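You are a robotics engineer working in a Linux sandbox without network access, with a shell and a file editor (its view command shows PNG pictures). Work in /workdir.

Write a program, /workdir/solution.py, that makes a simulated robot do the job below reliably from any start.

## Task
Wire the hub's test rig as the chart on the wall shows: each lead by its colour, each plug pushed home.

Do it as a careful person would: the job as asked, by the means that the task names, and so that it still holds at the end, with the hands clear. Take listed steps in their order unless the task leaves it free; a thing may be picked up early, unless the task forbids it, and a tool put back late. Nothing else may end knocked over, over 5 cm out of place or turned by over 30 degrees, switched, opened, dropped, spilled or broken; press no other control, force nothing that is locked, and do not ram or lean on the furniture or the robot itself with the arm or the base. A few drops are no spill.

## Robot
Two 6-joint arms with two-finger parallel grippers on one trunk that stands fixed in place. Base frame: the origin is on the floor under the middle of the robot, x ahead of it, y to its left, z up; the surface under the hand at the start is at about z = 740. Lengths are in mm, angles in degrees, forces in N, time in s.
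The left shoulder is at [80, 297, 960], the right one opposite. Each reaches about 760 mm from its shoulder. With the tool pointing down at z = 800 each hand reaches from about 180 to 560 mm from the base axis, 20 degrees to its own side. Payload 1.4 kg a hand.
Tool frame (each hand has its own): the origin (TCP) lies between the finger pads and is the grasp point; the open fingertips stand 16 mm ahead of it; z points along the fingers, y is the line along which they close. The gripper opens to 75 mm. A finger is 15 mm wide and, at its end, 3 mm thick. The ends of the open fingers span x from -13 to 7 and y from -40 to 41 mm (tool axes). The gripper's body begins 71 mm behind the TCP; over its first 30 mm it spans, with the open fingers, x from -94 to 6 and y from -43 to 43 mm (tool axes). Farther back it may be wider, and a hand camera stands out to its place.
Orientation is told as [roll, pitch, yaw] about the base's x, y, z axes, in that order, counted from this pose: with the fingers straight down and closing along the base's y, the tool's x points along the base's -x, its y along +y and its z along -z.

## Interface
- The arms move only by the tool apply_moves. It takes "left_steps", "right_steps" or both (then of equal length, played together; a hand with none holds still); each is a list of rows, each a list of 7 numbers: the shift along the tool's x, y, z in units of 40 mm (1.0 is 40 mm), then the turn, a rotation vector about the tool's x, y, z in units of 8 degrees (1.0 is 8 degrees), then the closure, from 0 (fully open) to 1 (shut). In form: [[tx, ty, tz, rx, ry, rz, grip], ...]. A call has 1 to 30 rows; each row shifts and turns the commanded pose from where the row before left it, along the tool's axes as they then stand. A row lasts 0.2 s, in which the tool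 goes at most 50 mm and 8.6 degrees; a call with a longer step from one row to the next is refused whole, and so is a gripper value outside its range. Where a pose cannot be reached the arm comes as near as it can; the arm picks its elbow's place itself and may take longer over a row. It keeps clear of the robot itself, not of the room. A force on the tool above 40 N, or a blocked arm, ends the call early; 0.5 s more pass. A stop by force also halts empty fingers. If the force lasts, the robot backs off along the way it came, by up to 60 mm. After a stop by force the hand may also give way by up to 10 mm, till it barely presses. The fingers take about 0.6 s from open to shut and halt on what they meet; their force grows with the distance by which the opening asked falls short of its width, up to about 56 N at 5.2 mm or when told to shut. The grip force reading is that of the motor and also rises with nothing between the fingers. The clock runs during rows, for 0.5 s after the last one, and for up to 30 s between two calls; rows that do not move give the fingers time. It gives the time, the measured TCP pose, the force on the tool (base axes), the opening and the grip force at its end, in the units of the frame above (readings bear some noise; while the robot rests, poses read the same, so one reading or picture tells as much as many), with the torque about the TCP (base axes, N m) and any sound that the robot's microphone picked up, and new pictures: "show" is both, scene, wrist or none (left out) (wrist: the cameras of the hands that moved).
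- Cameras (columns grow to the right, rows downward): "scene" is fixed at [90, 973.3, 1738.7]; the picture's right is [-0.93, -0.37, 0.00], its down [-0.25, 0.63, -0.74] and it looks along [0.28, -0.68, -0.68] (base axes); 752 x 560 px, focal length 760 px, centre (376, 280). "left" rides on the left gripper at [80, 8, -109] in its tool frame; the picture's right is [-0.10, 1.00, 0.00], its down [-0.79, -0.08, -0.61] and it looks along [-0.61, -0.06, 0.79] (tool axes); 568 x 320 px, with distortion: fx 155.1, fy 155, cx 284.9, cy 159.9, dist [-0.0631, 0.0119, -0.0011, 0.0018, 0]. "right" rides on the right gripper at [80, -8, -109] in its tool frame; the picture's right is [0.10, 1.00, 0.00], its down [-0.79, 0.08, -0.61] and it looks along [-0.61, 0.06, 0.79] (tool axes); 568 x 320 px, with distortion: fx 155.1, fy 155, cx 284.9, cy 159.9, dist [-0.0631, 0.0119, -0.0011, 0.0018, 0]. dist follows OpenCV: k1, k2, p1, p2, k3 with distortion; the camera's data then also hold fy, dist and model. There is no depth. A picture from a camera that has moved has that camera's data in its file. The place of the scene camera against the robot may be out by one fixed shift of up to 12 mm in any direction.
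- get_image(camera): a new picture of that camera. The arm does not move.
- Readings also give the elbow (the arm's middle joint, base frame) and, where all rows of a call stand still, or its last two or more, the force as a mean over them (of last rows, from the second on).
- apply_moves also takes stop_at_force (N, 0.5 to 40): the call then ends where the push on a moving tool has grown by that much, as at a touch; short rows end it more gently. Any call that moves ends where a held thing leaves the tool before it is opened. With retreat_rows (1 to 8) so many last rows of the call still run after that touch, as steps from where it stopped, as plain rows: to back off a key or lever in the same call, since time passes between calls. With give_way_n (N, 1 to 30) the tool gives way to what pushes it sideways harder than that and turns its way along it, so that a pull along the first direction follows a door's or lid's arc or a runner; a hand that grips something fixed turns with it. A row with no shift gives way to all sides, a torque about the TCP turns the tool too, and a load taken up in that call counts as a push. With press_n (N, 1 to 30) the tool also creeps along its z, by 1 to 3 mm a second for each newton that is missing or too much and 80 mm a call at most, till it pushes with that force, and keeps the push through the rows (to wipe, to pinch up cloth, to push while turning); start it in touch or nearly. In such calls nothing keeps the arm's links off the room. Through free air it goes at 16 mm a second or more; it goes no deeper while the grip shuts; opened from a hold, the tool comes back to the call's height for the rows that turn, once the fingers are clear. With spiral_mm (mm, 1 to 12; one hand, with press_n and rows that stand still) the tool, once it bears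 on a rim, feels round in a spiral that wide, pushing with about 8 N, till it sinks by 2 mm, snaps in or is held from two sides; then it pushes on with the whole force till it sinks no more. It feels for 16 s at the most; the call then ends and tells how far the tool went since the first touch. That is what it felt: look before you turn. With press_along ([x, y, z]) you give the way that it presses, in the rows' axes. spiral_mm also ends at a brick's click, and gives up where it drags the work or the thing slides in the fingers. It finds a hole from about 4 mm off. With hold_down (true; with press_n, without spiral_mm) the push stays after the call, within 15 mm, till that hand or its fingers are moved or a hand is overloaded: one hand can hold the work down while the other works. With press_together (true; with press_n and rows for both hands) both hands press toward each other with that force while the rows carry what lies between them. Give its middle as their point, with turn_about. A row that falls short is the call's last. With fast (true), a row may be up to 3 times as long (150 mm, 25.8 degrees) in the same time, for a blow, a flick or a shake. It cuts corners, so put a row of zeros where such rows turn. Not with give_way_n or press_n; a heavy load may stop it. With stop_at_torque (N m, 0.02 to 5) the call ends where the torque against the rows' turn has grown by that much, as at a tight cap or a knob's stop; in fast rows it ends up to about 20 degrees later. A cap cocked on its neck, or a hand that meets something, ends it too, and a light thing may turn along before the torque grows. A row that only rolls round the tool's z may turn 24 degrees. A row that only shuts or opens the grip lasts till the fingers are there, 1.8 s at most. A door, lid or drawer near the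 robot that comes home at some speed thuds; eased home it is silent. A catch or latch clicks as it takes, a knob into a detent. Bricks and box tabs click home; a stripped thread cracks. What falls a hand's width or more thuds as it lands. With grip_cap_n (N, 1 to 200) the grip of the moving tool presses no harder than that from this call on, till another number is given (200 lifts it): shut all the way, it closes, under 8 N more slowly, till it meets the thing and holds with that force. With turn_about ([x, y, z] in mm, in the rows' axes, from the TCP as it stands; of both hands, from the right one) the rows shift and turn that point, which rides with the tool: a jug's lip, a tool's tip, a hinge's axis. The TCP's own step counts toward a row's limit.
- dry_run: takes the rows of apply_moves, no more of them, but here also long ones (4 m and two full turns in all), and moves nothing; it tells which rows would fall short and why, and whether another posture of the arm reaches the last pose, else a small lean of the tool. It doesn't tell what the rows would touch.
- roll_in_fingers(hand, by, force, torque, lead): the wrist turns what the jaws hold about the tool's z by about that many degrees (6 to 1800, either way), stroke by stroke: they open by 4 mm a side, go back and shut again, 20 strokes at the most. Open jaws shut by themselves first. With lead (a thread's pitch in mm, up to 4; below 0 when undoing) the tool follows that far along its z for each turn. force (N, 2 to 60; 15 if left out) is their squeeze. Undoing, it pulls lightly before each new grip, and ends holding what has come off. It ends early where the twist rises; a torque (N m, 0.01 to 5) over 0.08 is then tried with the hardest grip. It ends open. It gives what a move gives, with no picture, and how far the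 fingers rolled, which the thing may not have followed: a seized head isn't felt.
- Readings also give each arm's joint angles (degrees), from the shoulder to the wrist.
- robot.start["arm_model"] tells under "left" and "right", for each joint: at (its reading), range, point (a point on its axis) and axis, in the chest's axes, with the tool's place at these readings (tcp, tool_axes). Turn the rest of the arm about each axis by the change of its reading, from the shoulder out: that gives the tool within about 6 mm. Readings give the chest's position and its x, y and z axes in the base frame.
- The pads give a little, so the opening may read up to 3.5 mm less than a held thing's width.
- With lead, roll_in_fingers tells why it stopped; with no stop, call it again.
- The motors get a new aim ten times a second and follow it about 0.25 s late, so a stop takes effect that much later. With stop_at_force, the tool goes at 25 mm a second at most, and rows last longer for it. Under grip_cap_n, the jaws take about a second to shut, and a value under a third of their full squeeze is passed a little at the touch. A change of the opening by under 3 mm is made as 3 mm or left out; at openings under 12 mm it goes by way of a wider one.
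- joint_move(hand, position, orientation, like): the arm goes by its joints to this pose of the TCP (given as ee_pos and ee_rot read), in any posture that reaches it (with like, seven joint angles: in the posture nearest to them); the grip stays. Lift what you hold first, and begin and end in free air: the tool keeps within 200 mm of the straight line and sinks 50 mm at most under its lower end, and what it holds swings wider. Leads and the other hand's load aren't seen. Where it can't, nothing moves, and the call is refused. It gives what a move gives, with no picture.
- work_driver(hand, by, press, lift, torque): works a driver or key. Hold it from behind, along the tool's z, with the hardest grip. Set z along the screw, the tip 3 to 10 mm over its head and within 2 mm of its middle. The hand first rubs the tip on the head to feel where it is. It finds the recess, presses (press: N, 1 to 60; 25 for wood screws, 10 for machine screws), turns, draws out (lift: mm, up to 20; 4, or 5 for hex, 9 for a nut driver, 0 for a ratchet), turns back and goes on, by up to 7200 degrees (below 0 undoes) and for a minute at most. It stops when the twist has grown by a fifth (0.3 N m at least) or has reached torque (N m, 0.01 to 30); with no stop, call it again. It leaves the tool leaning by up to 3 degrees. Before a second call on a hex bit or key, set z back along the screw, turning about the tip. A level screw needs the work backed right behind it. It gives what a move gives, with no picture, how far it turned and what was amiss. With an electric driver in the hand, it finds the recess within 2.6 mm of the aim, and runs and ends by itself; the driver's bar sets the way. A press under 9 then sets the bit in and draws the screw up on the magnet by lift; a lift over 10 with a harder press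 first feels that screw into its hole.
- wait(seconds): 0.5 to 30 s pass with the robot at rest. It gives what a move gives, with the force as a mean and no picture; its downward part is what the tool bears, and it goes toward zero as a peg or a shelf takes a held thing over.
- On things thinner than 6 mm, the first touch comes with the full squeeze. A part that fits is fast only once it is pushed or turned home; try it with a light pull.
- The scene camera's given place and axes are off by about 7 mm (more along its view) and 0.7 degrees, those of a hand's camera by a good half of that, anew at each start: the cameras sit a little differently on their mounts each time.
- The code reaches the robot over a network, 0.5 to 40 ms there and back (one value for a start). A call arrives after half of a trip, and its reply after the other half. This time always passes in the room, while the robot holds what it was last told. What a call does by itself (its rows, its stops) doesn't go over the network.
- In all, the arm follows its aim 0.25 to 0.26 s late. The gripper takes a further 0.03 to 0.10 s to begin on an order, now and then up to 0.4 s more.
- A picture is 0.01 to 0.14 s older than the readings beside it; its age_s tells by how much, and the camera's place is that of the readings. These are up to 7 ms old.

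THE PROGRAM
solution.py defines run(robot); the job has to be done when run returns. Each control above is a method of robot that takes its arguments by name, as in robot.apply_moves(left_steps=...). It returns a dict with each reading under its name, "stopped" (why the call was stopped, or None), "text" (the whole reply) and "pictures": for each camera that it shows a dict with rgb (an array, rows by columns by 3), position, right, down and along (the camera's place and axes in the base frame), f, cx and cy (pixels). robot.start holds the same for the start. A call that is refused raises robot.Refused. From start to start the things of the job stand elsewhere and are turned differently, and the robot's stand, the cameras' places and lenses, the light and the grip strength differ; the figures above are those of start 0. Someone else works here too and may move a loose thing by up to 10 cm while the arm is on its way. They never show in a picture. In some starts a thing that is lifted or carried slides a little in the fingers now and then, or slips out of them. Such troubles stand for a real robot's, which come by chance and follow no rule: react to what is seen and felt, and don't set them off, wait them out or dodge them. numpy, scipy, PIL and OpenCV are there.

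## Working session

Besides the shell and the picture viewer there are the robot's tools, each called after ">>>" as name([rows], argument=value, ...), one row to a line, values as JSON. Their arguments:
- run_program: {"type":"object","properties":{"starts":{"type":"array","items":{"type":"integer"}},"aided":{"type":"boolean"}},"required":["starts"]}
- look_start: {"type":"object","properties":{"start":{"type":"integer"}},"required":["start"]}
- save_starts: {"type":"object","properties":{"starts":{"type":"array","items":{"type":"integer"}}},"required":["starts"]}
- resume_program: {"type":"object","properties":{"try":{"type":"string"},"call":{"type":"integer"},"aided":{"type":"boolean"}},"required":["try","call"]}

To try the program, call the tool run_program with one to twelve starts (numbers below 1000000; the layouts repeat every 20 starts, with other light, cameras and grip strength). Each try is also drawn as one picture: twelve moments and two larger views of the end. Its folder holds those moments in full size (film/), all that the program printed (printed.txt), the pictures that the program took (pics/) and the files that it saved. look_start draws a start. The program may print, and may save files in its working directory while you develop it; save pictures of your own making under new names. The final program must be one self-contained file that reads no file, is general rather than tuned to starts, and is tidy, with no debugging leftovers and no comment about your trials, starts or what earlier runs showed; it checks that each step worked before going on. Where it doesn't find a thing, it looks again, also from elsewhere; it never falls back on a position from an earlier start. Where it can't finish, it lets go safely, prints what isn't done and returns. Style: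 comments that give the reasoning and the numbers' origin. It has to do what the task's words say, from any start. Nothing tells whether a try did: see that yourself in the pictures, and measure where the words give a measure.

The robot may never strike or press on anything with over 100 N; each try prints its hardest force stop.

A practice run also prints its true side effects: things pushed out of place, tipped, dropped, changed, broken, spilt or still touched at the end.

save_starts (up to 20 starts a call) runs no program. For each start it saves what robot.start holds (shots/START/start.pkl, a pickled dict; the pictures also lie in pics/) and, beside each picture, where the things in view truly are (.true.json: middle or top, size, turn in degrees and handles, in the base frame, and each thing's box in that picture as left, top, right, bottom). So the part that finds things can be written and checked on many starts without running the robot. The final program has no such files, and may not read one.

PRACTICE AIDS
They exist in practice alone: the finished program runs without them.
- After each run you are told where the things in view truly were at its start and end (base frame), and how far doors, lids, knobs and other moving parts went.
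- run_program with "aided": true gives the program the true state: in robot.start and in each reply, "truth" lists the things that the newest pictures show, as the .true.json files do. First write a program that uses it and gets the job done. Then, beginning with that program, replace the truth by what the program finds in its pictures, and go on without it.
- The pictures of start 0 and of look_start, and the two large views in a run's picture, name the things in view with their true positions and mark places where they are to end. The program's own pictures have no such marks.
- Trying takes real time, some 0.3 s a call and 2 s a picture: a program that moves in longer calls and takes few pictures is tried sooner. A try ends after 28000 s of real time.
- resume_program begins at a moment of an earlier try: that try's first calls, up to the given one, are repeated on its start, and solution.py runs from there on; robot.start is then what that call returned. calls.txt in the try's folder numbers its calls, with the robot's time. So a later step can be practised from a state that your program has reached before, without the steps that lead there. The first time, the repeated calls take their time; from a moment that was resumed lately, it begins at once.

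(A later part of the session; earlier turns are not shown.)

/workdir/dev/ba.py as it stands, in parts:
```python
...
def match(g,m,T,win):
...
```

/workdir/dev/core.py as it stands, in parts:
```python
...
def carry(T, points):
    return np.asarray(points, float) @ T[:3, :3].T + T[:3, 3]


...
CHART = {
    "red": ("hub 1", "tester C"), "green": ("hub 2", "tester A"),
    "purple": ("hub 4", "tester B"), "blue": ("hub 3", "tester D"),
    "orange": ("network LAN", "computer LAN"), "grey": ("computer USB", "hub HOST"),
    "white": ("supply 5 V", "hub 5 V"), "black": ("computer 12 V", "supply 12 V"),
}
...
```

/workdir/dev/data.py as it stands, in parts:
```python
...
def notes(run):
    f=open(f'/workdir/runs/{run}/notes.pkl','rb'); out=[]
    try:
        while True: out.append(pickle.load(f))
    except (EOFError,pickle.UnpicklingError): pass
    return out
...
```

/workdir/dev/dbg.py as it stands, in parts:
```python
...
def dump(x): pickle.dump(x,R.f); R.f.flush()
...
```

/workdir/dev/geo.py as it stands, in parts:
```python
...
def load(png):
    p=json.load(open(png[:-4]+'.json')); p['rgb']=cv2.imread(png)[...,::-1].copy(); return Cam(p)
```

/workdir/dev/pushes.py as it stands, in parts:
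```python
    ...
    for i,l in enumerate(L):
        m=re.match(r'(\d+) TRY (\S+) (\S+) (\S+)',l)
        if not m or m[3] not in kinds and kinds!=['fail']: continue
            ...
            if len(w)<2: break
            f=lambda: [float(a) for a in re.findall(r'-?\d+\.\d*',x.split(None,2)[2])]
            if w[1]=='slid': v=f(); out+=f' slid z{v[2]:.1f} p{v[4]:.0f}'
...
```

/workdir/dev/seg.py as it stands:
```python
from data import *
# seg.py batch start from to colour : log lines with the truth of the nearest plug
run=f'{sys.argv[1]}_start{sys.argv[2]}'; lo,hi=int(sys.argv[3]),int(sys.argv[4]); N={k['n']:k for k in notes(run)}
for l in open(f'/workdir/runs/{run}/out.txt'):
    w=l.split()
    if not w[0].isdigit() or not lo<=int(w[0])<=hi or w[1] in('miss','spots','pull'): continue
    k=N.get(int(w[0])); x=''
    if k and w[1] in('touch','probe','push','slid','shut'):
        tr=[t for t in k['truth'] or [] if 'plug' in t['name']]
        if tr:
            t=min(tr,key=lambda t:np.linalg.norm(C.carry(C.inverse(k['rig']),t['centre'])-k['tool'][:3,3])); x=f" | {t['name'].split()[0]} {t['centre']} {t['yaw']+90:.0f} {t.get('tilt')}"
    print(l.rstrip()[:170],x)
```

```bash
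cd /workdir/dev && cat > entry.py <<'EOF'
from data import *
import re
KC={n.replace(' ','_'):c for c,ss in C.CHART.items() for n in ss}
rows=[]
for run in sorted(os.path.basename(p) for b in sys.argv[1].split(',') for p in glob.glob(f'/workdir/runs/{b}_start*')):
    N=notes(run); L=open(f'/workdir/runs/{run}/out.txt').read().split('\n'); byn={k['n']:k for k in N}
    free=None
    for i,l in enumerate(L):
        w=l.split()
        if len(w)>1 and w[1]=='free': free=[float(a) for a in re.findall(r'-?\d+\.\d*',l.split(None,2)[2])][-3:]
        if len(w)>1 and w[1]=='PULL': free=None
        m=re.match(r'(\d+) TRY (\S+) (\S+) (\S+)',l)
        if not m: continue
        col=KC[m[2]]; d=dict(run=run,n=int(m[1]),sock=m[2],kind=m[3],nt=0,np=0,free=free,tp=None,entry=None,slid=None)
        for x in L[i+1:]:
            w=x.split()
            if len(w)<2: break
            f=lambda: [float(a) for a in re.findall(r'-?\d+\.\d*',x.split(None,2)[2])]
            if w[1]=='slid': d['slid']=f()
            if w[1]=='touch': d['nt']+=1
            if w[1]=='push': d['np']+=1
            if w[1]=='probe':
                v=f(); k=byn[int(w[0])]; d['entry']=v[:6]; tr=[t for t in k['truth'] or [] if col in t['name'] and 'plug' in t['name']]
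                if tr:
                    P=C.carry(k['rig']@k['tool'],[0,0,12]); t=min(tr,key=lambda t:np.linalg.norm(np.array(t['centre'])-P)); d['tp']=90-t.get('tilt',0); d['tz']=t['centre'][2]-788
            if w[1] in('DONE','FAILED'): d['res']=w[1][0]; break
        rows.append(d)
pickle.dump(rows,open('entry.pkl','wb'))
print(len(rows))
for d in rows:
    s=d['slid']
    if s is None: print(d['run'],d['n'],d['sock'],'noslid',d.get('res')); continue
    sure=abs(s[2]-.5)<2.2 and abs(s[4])<7
    e=d['entry']
    if not sure or d['np']>1 or d['nt']>2 or d.get('res')!='D' or e and abs(e[2])>1.3:
        print(d['run'][1:3]+':'+d['run'][9:],d['n'],d['sock'][:10],d['kind'][:3],d.get('res'),'t',d['nt'],'P',d['np'],'' if sure else 'UNSURE','slid z%.1f p%.0f tip%.1f'%(s[2],s[4],s[6]),'entry',e and 'z%.1f rot%.0f'%(e[2],e[4]),'true p',d['tp'],'free',d['free'] and np.round(d['free']).tolist())
EOF
python3 entry.py 019,020
```

```text
415
19:1 74 hub_1 wid D t 5 P 1  slid z0.4 p-0 tip0.5 entry z1.1 rot0 true p None free None
19:1 461 hub_5_V rou F t 2 P 2  slid z-0.6 p2 tip-0.8 entry z-1.4 rot-2 true p -5 free None
19:1 511 hub_5_V rou F t 1 P 2  slid z-0.2 p1 tip-0.2 entry z-0.8 rot-1 true p -4 free None
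19:10 74 hub_1 wid D t 3 P 1  slid z1.9 p-1 tip2.1 entry z0.5 rot1 true p None free None
19:10 161 tester_A nar D t 3 P 1  slid z-0.3 p-0 tip-0.3 entry z0.1 rot1 true p 1 free None
19:10 259 tester_B nar D t 3 P 1  slid z-0.6 p-1 tip-0.5 entry z-0.6 rot2 true p None free None
19:10 335 tester_D nar D t 3 P 1  slid z1.1 p-4 tip1.4 entry z-0.0 rot-4 true p None free None
19:10 512 supply_5_V rou F t 1 P 2  slid z1.1 p-5 tip1.9 entry z-1.1 rot-4 true p -7 free None
19:12 156 hub_2 wid F t 1 P 2  slid z1.8 p-3 tip2.2 entry z-0.1 rot-1 true p -1 free None
19:12 209 hub_4 wid D t 2 P 2  slid z1.2 p-1 tip1.3 entry z-0.1 rot1 true p None free None
19:12 573 hub_5_V rou D t 2 P 1 UNSURE slid z-1.8 p0 tip-1.9 entry z-0.2 rot-2 true p -1 free None
19:12 728 supply_12_ rou F t 1 P 0  slid z0.7 p-0 tip0.7 entry None true p None free None
19:14 400 computer_L net F t 1 P 2  slid z-0.4 p-2 tip-0.0 entry z0.8 rot0 true p 4 free None
19:14 431 computer_L net D t 1 P 2  slid z-0.6 p-1 tip-0.5 entry z-0.4 rot-1 true p -2 free None
19:14 564 hub_5_V rou D t 2 P 2  slid z-0.9 p-0 tip-0.9 entry z-0.3 rot-2 true p -4 free None
19:15 330 network_LA net F t 1 P 2  slid z0.8 p-1 tip1.0 entry z0.4 rot-2 true p -2 free None
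19:15 543 computer_1 rou D t 1 P 2  slid z0.9 p3 tip0.6 entry z-1.3 rot-2 true p -5 free None
19:17 297 tester_D nar F t 3 P 2  slid z1.5 p1 tip1.4 entry z2.7 rot2 true p None free None
19:17 396 tester_D nar F t 7 P 0 UNSURE slid z-2.8 p4 tip-3.1 entry z1.1 rot1 true p None free None
19:17 503 network_LA net D t 2 P 2  slid z2.1 p-3 tip2.7 entry z0.3 rot-2 true p -2 free None
19:17 540 computer_L net F t 2 P 2  slid z0.0 p-1 tip0.2 entry z0.5 rot-3 true p -2 free None
19:17 579 computer_L net F t 1 P 0  slid z1.5 p-2 tip2.0 entry None true p None free None
19:17 603 computer_L net F t 2 P 2  slid z1.0 p-4 tip1.6 entry z0.2 rot-4 true p -5 free None
19:17 640 computer_L net D t 2 P 2  slid z-0.6 p-1 tip-0.5 entry z0.1 rot-2 true p -3 free None
19:18 157 hub_2 wid F t 1 P 0  slid z-0.1 p-1 tip0.0 entry None true p None free None
19:18 219 hub_2 wid D t 6 P 1 UNSURE slid z3.2 p-4 tip3.7 entry z3.7 rot-1 true p -1 free None
19:18 303 hub_4 wid D t 1 P 1 UNSURE slid z3.0 p-1 tip3.2 entry z1.1 rot-1 true p None free None
19:18 489 network_LA net F t 1 P 2  slid z-0.0 p-1 tip0.2 entry z0.6 rot-2 true p -2 free None
19:18 518 network_LA net F t 1 P 2  slid z0.2 p-1 tip0.3 entry z0.4 rot-2 true p -2 free None
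19:18 545 network_LA net F t 1 P 2  slid z0.1 p-0 tip0.1 entry z0.2 rot-3 true p -2 free None
19:18 572 network_LA net F t 1 P 2  slid z0.9 p-1 tip1.1 entry z0.6 rot-2 true p -2 free None
19:18 635 computer_L net F t 7 P 2  slid z0.0 p-0 tip0.0 entry z1.9 rot1 true p 14 free None
19:18 742 computer_L net F t 1 P 2  slid z0.1 p-2 tip0.4 entry z-0.3 rot-2 true p -3 free None
19:19 102 hub_1 wid D t 6 P 1  slid z2.5 p-3 tip2.9 entry z0.2 rot1 true p None free None
19:19 164 tester_A nar F t 1 P 0  slid z1.4 p-7 tip1.9 entry None true p None free None
19:19 579 computer_1 rou D t 6 P 1  slid z-0.6 p-2 tip-0.3 entry z0.1 rot3 true p 2 free None
19:3 145 hub_2 wid F t 2 P 2  slid z1.0 p-5 tip1.6 entry z1.3 rot-3 true p -2 free None
19:3 401 computer_L net F t 1 P 2  slid z0.6 p-4 tip1.4 entry z0.1 rot-2 true p -3 free None
19:3 429 computer_L net D t 1 P 1  slid z2.1 p-6 tip3.2 entry z1.5 rot-0 true p 1 free None
19:3 465 hub_HOST nar D t 3 P 1  slid z-0.9 p4 tip-1.3 entry z-0.3 rot-1 true p -1 free None
19:3 722 hub_1 wid F t 1 P 0  slid z1.4 p-4 tip1.9 entry None true p None free None
19:3 747 hub_1 wid F t 2 P 2  slid z1.2 p0 tip1.2 entry z-0.3 rot-1 true p None free None
19:3 798 hub_1 wid F t 3 P 2  slid z-0.2 p0 tip-0.3 entry z3.1 rot-1 true p None free None
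19:4 175 hub_4 wid F t 1 P 0  slid z1.5 p-4 tip2.0 entry None true p None free None
19:4 335 hub_3 wid F t 1 P 2  slid z0.2 p-1 tip0.3 entry z-0.1 rot-2 true p None free None
19:5 167 hub_2 wid D t 6 P 1  slid z0.8 p-1 tip0.9 entry z0.3 rot-3 true p -3 free None
19:5 254 tester_B nar D t 5 P 1  slid z-0.4 p2 tip-0.6 entry z0.1 rot1 true p None free None
19:5 408 computer_L net F t 1 P 2  slid z-0.1 p-4 tip0.5 entry z0.3 rot-2 true p -2 free None
19:8 237 hub_4 wid F t 1 P 2  slid z0.4 p-3 tip0.7 entry z2.7 rot0 true p None free None
19:8 276 tester_B nar D t 3 P 1  slid z0.3 p-1 tip0.4 entry z-0.7 rot-0 true p None free None
19:8 432 network_LA net F t 1 P 2  slid z0.1 p-1 tip0.3 entry z-0.8 rot1 true p 5 free None
19:8 580 supply_5_V rou D t 1 P 2  slid z-0.7 p-1 tip-0.5 entry z-1.0 rot-2 true p -4 free None
19:8 749 hub_4 wid F t 1 P 2  slid z0.4 p-4 tip0.9 entry z1.5 rot1 true p None free None
20:0 160 hub_4 wid D t 3 P 1  slid z0.9 p-3 tip1.2 entry z0.0 rot-0 true p None free [-1.0, 2.0, -0.0]
20:11 280 tester_A nar D t 3 P 1  slid z-0.2 p0 tip-0.2 entry z0.1 rot3 true p 3 free [-2.0, 7.0, 2.0]
20:11 774 hub_HOST nar D t 3 P 1  slid z-1.1 p3 tip-1.3 entry z-0.4 rot-0 true p 0 free [-1.0, 10.0, -3.0]
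20:13 324 computer_L net F t 4 P 4  slid z-0.3 p-2 tip0.0 entry z1.7 rot3 true p 10 free [1.0, 9.0, 8.0]
20:13 384 computer_L net F t 2 P 4  slid z-0.3 p0 tip-0.3 entry z2.2 rot3 true p 12 free [1.0, 3.0, 7.0]
20:13 430 computer_L net F t 1 P 4  slid z-0.2 p-2 tip0.1 entry z1.9 rot1 true p 9 free [1.0, 3.0, 7.0]
20:13 686 computer_1 rou F t 1 P 0  slid z1.7 p3 tip1.3 entry None true p None free [2.0, 0.0, 6.0]
20:16 126 hub_2 wid D t 2 P 1  slid z0.9 p0 tip0.8 entry z-2.5 rot-1 true p -3 free [-1.0, -1.0, -5.0]
20:17 274 hub_3 wid D t 3 P 2  slid z1.7 p2 tip1.4 entry z0.8 rot2 true p None free [-2.0, 3.0, 8.0]
20:17 503 computer_U wid D t 2 P 1  slid z2.1 p-4 tip2.8 entry z1.4 rot1 true p 1 free [-1.0, 3.0, -2.0]
20:17 595 supply_12_ rou F t 7 P 0 UNSURE slid z2.9 p-5 tip3.5 entry z-0.3 rot5 true p 2 free [-1.0, -0.0, -4.0]
20:18 131 hub_2 wid D t 1 P 3  slid z0.7 p5 tip-0.0 entry z0.7 rot1 true p 7 free [1.0, 1.0, 5.0]
20:18 269 hub_4 wid F t 1 P 0 UNSURE slid z2.8 p1 tip2.7 entry None true p None free [-0.0, -4.0, -2.0]
20:18 295 hub_4 wid F t 7 P 0 UNSURE slid z3.0 p-6 tip3.8 entry z-0.1 rot-1 true p None free [-1.0, 1.0, -5.0]
20:18 678 supply_5_V rou D t 2 P 4  slid z0.1 p1 tip-0.0 entry z1.4 rot-0 true p 8 free [2.0, -0.0, 6.0]
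20:19 74 tester_C nar D t 1 P 1  slid z-0.1 p1 tip-0.2 entry z-1.5 rot2 true p None free [-1.0, 8.0, -3.0]
20:2 395 computer_U wid D t 1 P 2  slid z0.4 p-5 tip1.1 entry z-0.9 rot1 true p -4 free [-1.0, 5.0, -2.0]
20:2 600 hub_5_V rou D t 2 P 1  slid z-0.5 p-2 tip-0.3 entry z-1.6 rot0 true p -4 free [2.0, -0.0, -7.0]
20:6 213 tester_D nar D t 3 P 1  slid z1.4 p-4 tip1.8 entry z0.8 rot1 true p None free [-3.0, 9.0, 12.0]
20:7 171 hub_2 wid D t 2 P 1 UNSURE slid z2.8 p-2 tip3.1 entry z1.4 rot-1 true p -2 free [-0.0, 0.0, -4.0]
20:7 368 network_LA net D t 2 P 2  slid z1.3 p-2 tip1.8 entry z-1.9 rot2 true p 4 free [2.0, 7.0, 3.0]
20:7 437 computer_L net D t 1 P 2  slid z1.4 p-2 tip1.9 entry z-3.5 rot2 true p -3 free [2.0, 7.0, 5.0]
20:7 718 supply_12_ rou F t 1 P 0  slid z0.4 p2 tip0.1 entry None true p None free [6.0, -0.0, -9.0]
20:7 782 supply_12_ rou F t 1 P 4  slid z0.4 p2 tip0.1 entry z0.8 rot1 true p 10 free [0.0, -0.0, -1.0]
20:9 161 hub_2 wid D t 2 P 3  slid z2.0 p3 tip1.6 entry z2.7 rot1 true p 8 free [1.0, -0.0, 4.0]
20:9 288 hub_3 wid D t 5 P 1 UNSURE slid z3.0 p-6 tip3.8 entry z3.4 rot-0 true p None free None
20:9 452 computer_L net D t 2 P 3  slid z-0.1 p-2 tip0.2 entry z0.0 rot4 true p 9 free [0.0, 6.0, 6.0]
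20:9 699 hub_HOST nar D t 4 P 1  slid z-0.2 p4 tip-0.6 entry z-0.2 rot-0 true p 0 free [-0.0, -2.0, -3.0]
20:9 880 supply_12_ rou F t 7 P 0  slid z-0.7 p-1 tip-0.6 entry None true p None free [0.0, -0.0, -0.0]
```

```bash
cd /workdir/dev && cat > t.py <<'EOF'
import pickle,numpy as np
np.set_printoptions(precision=2,suppress=True,linewidth=190)
R=[d for d in pickle.load(open('entry.pkl','rb')) if d['run'].startswith('020') and d['tp'] is not None and d['free'] and d['slid'] and (d['np']>0)]
print(len(R))
for kind in ('wide','narrow','network','round',None):
    S=[d for d in R if kind in (None,d['kind'])]
    y=np.array([d['tp']-d['entry'][4] for d in S]); 
    def corr(d):
        s=d['slid']; sure=abs(s[2]-.5)<2.2 and abs(s[4])<7
        return (0.2 if sure else 1)*s[6]
    X=np.array([[1,d['free'][2],d['free'][0],d['slid'][4],d['slid'][2],d['entry'][2]-corr(d)] for d in S])
    print(kind,len(S),'mean %.1f sd %.2f'%(y.mean(),y.std()))
    for cols in ([0,1],[0,3],[0,5],[0,1,3],[0,1,3,5],[0,1,2,3,4,5]):
        b=np.linalg.lstsq(X[:,cols],y,rcond=None)[0]; print('   ',cols,b,'res %.2f'%(y-X[:,cols]@b).std(), 'max %.1f'%np.abs(y-X[:,cols]@b).max())
EOF
python3 t.py; sed -n '/^def fit_free/,/^def /p' ../src/40_plugs.py | head -40
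```

```text
120
wide 25 mean -0.4 sd 3.22
    [0, 1] [1.66 1.02] res 1.98 max 5.7
    [0, 3] [0.71 0.55] res 2.81 max 10.5
    [0, 5] [-0.22  1.78] res 2.77 max 10.1
    [0, 1, 3] [1.78 0.94 0.15] res 1.95 max 6.3
    [0, 1, 3, 5] [1.72 0.89 0.16 0.2 ] res 1.94 max 6.5
    [0, 1, 2, 3, 4, 5] [-0.04  0.77 -0.81  0.48  1.43  0.48] res 1.23 max 2.6
narrow 26 mean -1.1 sd 0.88
    [0, 1] [-1.14 -0.01] res 0.88 max 1.4
    [0, 3] [-1.24  0.1 ] res 0.85 max 1.7
    [0, 5] [-0.29  2.06] res 0.51 max 0.9
    [0, 1, 3] [-1.15  0.03  0.11] res 0.85 max 1.6
    [0, 1, 3, 5] [-0.32  0.03  0.11  2.05] res 0.46 max 0.9
    [0, 1, 2, 3, 4, 5] [0.08 0.06 0.34 0.24 0.49 2.26] res 0.40 max 0.7
network 25 mean 0.9 sd 3.10
    [0, 1] [0.19 0.63] res 2.29 max 7.8
    [0, 3] [1.21 0.19] res 3.08 max 7.9
    [0, 5] [0.71 1.72] res 2.37 max 5.5
    [0, 1, 3] [0.26 0.63 0.04] res 2.29 max 7.8
    [0, 1, 3, 5] [-0.14  0.55 -0.15  1.5 ] res 1.55 max 5.2
    [0, 1, 2, 3, 4, 5] [ 0.65  0.22  1.6  -0.23  0.11  2.12] res 1.07 max 2.6
round 44 mean -0.6 sd 2.32
    [0, 1] [0.12 0.36] res 2.08 max 9.4
    [0, 3] [-0.35  0.47] res 2.18 max 8.6
    [0, 5] [-0.16  2.82] res 1.60 max 7.4
    [0, 1, 3] [0.32 0.34 0.44] res 1.94 max 8.2
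    [0, 1, 3, 5] [0.23 0.18 0.18 2.34] res 1.50 max 7.1
    [0, 1, 2, 3, 4, 5] [0.42 0.19 0.29 0.29 1.44 2.46] res 1.30 max 5.9
None 120 mean -0.4 sd 2.60
    [0, 1] [0.44 0.51] res 2.08 max 9.2
    [0, 3] [-0.22  0.19] res 2.56 max 9.9
    [0, 5] [-0.06  2.07] res 2.01 max 10.2
    [0, 1, 3] [0.61 0.52 0.22] res 2.01 max 8.5
    [0, 1, 3, 5] [0.58 0.38 0.18 1.53] res 1.65 max 8.4
    [0, 1, 2, 3, 4, 5] [0.5  0.37 0.1  0.36 0.85 1.61] res 1.53 max 8.7
def fit_free(views, plug, place):
    """A plug's pose when it need not lie flat: its place, how far its middle is raised, its roll and its pitch."""
    start = lying_at(plug, *place)
    T = fit_plug(views, plug, start, near(start, (10, 10, 8, 0.3 if plug.round else 25, 15, 10)), 12)[0]
    half = plug.body[0] / 2
    x, y, z = carry(T, [-half, 0, 0])
    return behind(np.array([x, y, heading(T)]), -half), z - start[2, 3], *turn_of(inverse(start) @ T)[:2]
```

```bash
cd /workdir/dev && cat > t.py <<'EOF'
import re,glob,numpy as np,collections
np.set_printoptions(precision=1,suppress=True,linewidth=190)
D=collections.defaultdict(list)
for f in sorted(glob.glob('/workdir/runs/020_start*/out.txt')+glob.glob('/workdir/runs/019_start*/out.txt')):
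    for l in open(f):
        m=re.match(r'\d+ INSPECT (.*?) \[(.*?)\] \[(.*?)\]',l)
        if m:
            v=np.array(m[3].split(),float); e=sorted(map(float,m[2].split()))[-2:]
            D[m[1]].append((v[0],v[5],np.mean(e) if e else -9))
            if v[0]<-3.6 or abs(v[5])>5: print(f[14:25],l[:200].rstrip())
for k,v in D.items():
    v=np.array(v); print(k,len(v),np.percentile(v[:,0],[0,10,50,90,100]),np.percentile(np.abs(v[:,1]),[50,100]),np.sort(v[:,2])[-3:].round(2).tolist())
EOF
python3 t.py
```

```text
019_start10 817 INSPECT supply 5 V [-0.08 -0.3  -0.2 ] [-3.96  0.16  0.97  0.02 -2.99  0.41] ((round (478.00 151.00 788.00) 0.00 90) (round (478.00 85.00 787.00) 1.00 92))
019_start12 756 INSPECT tester B [-0.05 -0.09] [-1.67  0.73  0.27 -0.72  3.11  8.44] ()
019_start14 655 INSPECT supply 5 V [-0.09 -0.33 -0.26] [-3.77 -0.06  0.69  0.01 -2.25  0.78] ((round (528.00 101.00 788.00) 0.00 90) (round (528.00 35.00 787.00) 0.00 92))
019_start15 608 INSPECT hub 5 V [-0.06 -0.15] [-4.53 -0.22  1.37  0.39 -5.45  0.03] ((round (478.00 151.00 788.00) 0.00 90) (round (478.00 85.00 788.00) 1.00 91))
019_start15 608 INSPECT supply 5 V [-0.14 -0.28 -0.27] [-5.36 -0.06  1.16 -0.36 -4.46  0.09] ((round (478.00 151.00 788.00) 0.00 90) (round (478.00 85.00 788.00) 1.00 91))
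019_start17 791 INSPECT supply 5 V [-0.1  -0.26 -0.17] [-4.36  0.12  0.86 -0.54 -4.05 -3.3 ] ((round (528.00 52.00 788.00) -3.00 91) (round (456.00 -80.00 745.00) -52.00 90))
019_start19 672 INSPECT computer LAN [-0.06 -0.05] [-0.85 -1.02 -0.34 -2.    0.74  5.35] ((network (529.00 337.00 788.00) 0.00 89) (network (529.00 276.00 788.00) 4.00 89))
019_start19 672 INSPECT computer 12 V [-0.13  0.02] [ 1.57  1.18  0.25 -0.26  0.43  5.42] ((round (473.00 297.00 745.00) 257.00 90) (round (528.00 241.00 789.00) 179.00 88))
019_start19 839 INSPECT computer LAN [-0.05 -0.05] [-0.81 -0.81 -0.33 -0.97  0.68  5.72] ((network (529.00 337.00 788.00) 0.00 89) (network (529.00 276.00 788.00) 4.00 89))
019_start19 839 INSPECT computer 12 V [-0.13  0.04] [ 0.79  1.51  0.34 -0.23  0.45  6.95] ((round (473.00 297.00 745.00) 257.00 90) (round (528.00 241.00 789.00) 179.00 88))
019_start3/ 647 INSPECT tester C [0.76 0.83] [-4.15  0.74  0.34 -1.37  3.61  0.37] ()
019_start3/ 862 INSPECT supply 5 V [-0.1  -0.29 -0.13] [-5.1   0.02  1.01  0.03 -3.03 -0.21] ((round (528.00 101.00 788.00) 0.00 89) (round (528.00 35.00 788.00) -1.00 89))
020_start11 873 INSPECT tester C [-0.06 -0.06] [-2.23  0.88 -0.31  0.64 -7.03 -5.21] ()
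020_start11 873 INSPECT supply 5 V [-0.14 -0.3  -0.21] [-5.2   0.22  0.93  0.46 -3.4   0.11] ((round (478.00 51.00 788.00) 0.00 90) (round (417.00 -87.00 745.00) -49.00 90))
020_start18 908 INSPECT supply 5 V [-0.12 -0.36 -0.33] [-4.83 -0.46  0.94  0.53 -1.74  3.6 ] ((round (525.00 200.00 788.00) 3.00 90) (round (528.00 135.00 788.00) 1.00 90))
020_start8/ 764 INSPECT supply 5 V [-0.18 -0.31 -0.21] [-4.26  0.02  0.79  0.36 -2.97  0.6 ] ((round (478.00 101.00 788.00) 0.00 90) (round (478.00 35.00 788.00) 0.00 91))
hub 1 36 [-1.2 -0.8 -0.5 -0.1  0.2] [0.3 3.5] [0.45, 0.96, 0.97]
tester C 37 [-4.2 -2.2 -1.1 -0.8 -0.5] [0.4 5.2] [-0.01, -0.0, 0.8]
tester A 37 [-3.1 -1.4 -0.9 -0.4  1.8] [0.6 4.6] [0.09, 0.41, 0.86]
hub 2 37 [-2.9 -0.4 -0.1  0.2  0.3] [0.9 2.4] [0.42, 0.98, 0.98]
tester B 36 [-2.5 -1.8 -1.2 -0.5 -0.2] [0.4 8.4] [-0.0, 0.0, 0.0]
hub 4 35 [-2.  -1.4 -0.9 -0.6 -0.5] [0.7 1.8] [0.47, 0.52, 0.53]
tester D 36 [-3.4 -3.2 -2.3 -1.5 -0.7] [0.2 0.5] [0.02, 0.03, 0.04]
hub 3 37 [-1.7 -0.5 -0.3 -0.   0.1] [0.4 3.4] [0.54, 0.55, 0.57]
network LAN 35 [-0.3 -0.2  0.   0.3  4.9] [1.  1.5] [0.57, 0.6, 0.98]
computer LAN 35 [-2.1 -0.8 -0.6 -0.3 -0.3] [0.6 5.7] [-0.01, -0.01, 0.82]
computer USB 32 [-2.3 -1.7 -1.  -0.7 -0.4] [0.3 2.1] [0.14, 0.14, 0.14]
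hub HOST 34 [-1.8 -1.  -0.5 -0.1  0.7] [0.5 1.4] [0.19, 0.2, 0.22]
supply 5 V 36 [-5.4 -4.6 -2.8 -1.7 -1.2] [0.3 3.6] [-0.14, -0.14, -0.12]
hub 5 V 34 [-4.5 -3.2 -2.1 -1.2 -1. ] [0.8 3.5] [-0.04, -0.02, -0.02]
supply 12 V 29 [0.2 0.3 0.5 0.7 0.8] [0.3 1.7] [0.48, 0.48, 0.48]
computer 12 V 23 [0.8 2.  3.  4.8 5.8] [0.7 7. ] [-0.12, -0.06, -0.04]
```

```bash
cd /workdir/dev && python3 seg.py 020 18 670 712; python3 - <<'EOF'
from data import *
last=None
for k in notes('020_start18'):
    if k['n']<700: continue
    tr=[(t['centre'],t['yaw'],t['tilt']) for t in k['truth'] or [] if 'white' in t['name'] and 'plug' in t['name'] and t['centre'][1]>190]
    if tr and tr!=last: print(k['n'],k['tag'],tr); last=tr
EOF
python3 seg.py 020 18 908 925 | tail -8;  python3 seg.py 020 9 452 482
```

```text
670 SIGHT supply 5 V (([ -93.59 -331.57   58.75] 7.76 21) ([-117.87 -350.01   83.67] 8.47 17)) truth ((round (439.00 94.00 747.00) 55.00 80) (round (421.00 73.00 745.00)  
670 free [-0.32 -0.28 -3.25] 1.81 -0.01 6.11 
670 GRASP left (-13.20 40.00 False) 0.13 askew 
674 down [ 0.48  0.16 -0.36] [-0.01 -0.97 -0.95] [ 1.3 -1.3  1.7] 
675 light 9.40 
678 shut True 8.60 0.78  | white [420.0, 73.0, 745.0] 86 90
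678 TRY supply_5_V round 0 
682 short -1.12 -0.05 
682 slid [-0.08 -0.01  0.06  0.01  0.62  0.06] -0.03  | white [507.0, 202.0, 783.0] 2 78
687 touch [ 1.71 -0.07  1.63] rot [0.3  1.33 0.01] F [-2.1  0.9  1.1] 8.60  | white [519.0, 201.0, 792.0] 2 80
692 touch [1.26 0.02 1.45] rot [-0.02  0.21 -0.  ] F [-0.7 -0.2  1.9] 8.60  | white [519.0, 201.0, 791.0] 2 82
694 probe [ 3.52 -0.04  1.44] rot [-0.1  -0.29  0.04] F [-1.9  1.1  2.6] 8.60  | white [521.0, 201.0, 791.0] 1 82
696 push [4.76 0.05 1.19] rot [ 0.29  0.9  -0.09] F [-7.2  1.1  0.1] 8.60  | white [522.0, 201.0, 791.0] 1 81
698 push [4.84 0.04 0.84] rot [ 0.44  5.73 -0.23] F [-1.9  0.8 -1.9] 8.60  | white [523.0, 201.0, 793.0] 2 76
700 push [7.54 0.08 1.27] rot [-0.76 -3.88 -0.36] F [-1.1 -1.3  0.2] 8.60  | white [525.0, 201.0, 789.0] 0 86
701 halt left (heard: snap stopped in row 12 (left hand): the force on the tool passed its limit at 41 N (the readings are from after the stop); the commanded pose is now 
703 push [7.78 0.04 0.72] rot [0.48 3.67 0.05] F [-4.   0.8 -0.1] 8.60 snap  | white [526.0, 201.0, 792.0] 2 78
703 DONE supply 5 V 13 799.20 
700 push [([525.0, 201.0, 789.0], -90.0, 86)]
703 push [([526.0, 201.0, 792.0], -88.0, 78)]
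705 hover [([525.0, 200.0, 789.0], -88.0, 88)]
732 hover [([525.0, 200.0, 788.0], -87.0, 90)]
915 shut [([525.0, 201.0, 788.0], -89.0, 90)]
917 push [([528.0, 201.0, 788.0], -89.0, 89)]
920 push [([525.0, 201.0, 789.0], -89.0, 86)]
922 push [([528.0, 201.0, 787.0], -91.0, 94)]
908 INSPECT supply 12 V [0.47 0.46] [ 0.68 -0.01  0.02 -0.41  0.42  0.68] ((round (193.00 267.00 742.00) -3.00 85) (round (528.00 241.00 788.00) 180.00 90)) 
913 down [ 0.24  0.07 -0.36] [ 2.12 -0.88 -1.36] [-0.2 -0.3  0.5] 
917 push [ 5.86 -0.02 -0.05] rot [0.12 1.11 0.16] F [-5.2  2.   2.4] 8.60  | white [528.0, 201.0, 788.0] 1 89
918 halt left (stopped in row 11 (left hand): the force on the tool passed its limit at 40 N (the readings are from after the stop); the commanded pose is now the measure 
920 push [ 3.13  0.09 -0.02] rot [0.18 4.45 0.11] F [-1.2 -0.1  1.1] 8.60  | white [525.0, 201.0, 789.0] 1 86
922 push [ 5.7   0.08 -0.04] rot [-0.74 -3.57 -0.07] F [-5.6  1.2  3.2] 8.60  | white [528.0, 201.0, 787.0] -1 94
922 AGAIN supply 5 V True 8.60 
922 END 15 1063.10 
452 shut True 13.00 0.62  | orange [441.0, 116.0, 748.0] -34 86
452 TRY computer_LAN network 0 
456 short -0.58 -0.79 
456 slid [ 0.56  0.04 -0.13  0.01 -2.06 -0.41] 0.24  | orange [513.0, 226.0, 785.0] -1 83
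460 touch [-5.75  0.94 -2.7 ] rot [0.55 2.45 0.02] F [-1.6  0.1  3.8] 13.00  | orange [517.0, 228.0, 788.0] 0 83
467 touch [-5.4   0.61  1.25] rot [0.78 4.2  0.01] F [-3.   0.3  1.1] 13.00  | orange [518.0, 228.0, 793.0] 0 81
469 probe [-3.59  0.31  0.02] rot [0.67 3.74 0.05] F [-0.1  0.2  0.1] 13.00  | orange [520.0, 227.0, 791.0] 0 81
471 push [-0.4   0.28 -0.24] rot [-0.1   2.25  0.26] F [-2.9 -0.1  3.3] 13.00  | orange [523.0, 227.0, 791.0] 0 83
473 push [-0.47  0.34 -1.11] rot [0.21 6.58 0.36] F [-7.1  2.   0.3] 13.00  | orange [523.0, 227.0, 791.0] 0 81
474 halt left (heard: snap stopped in row 11 (left hand): the arm was blocked; the commanded pose is now the measured one) 
476 push [ 4.34  0.31 -1.95] rot [ 0.03  2.16 -0.29] F [ 2.   0.1 -1.6] 13.00 snap  | orange [528.0, 227.0, 789.0] -1 86
476 DONE computer LAN 10 508.70 
482 SIGHT supply 5 V (([ -98.89 -330.25  -11.44] 8.92 13) ([-147.3  -336.06  174.22] 9.11 5)) truth ((round (429.00 -41.00 745.00) -11.00 90) (round (423.00 -52.00 745.00 
```

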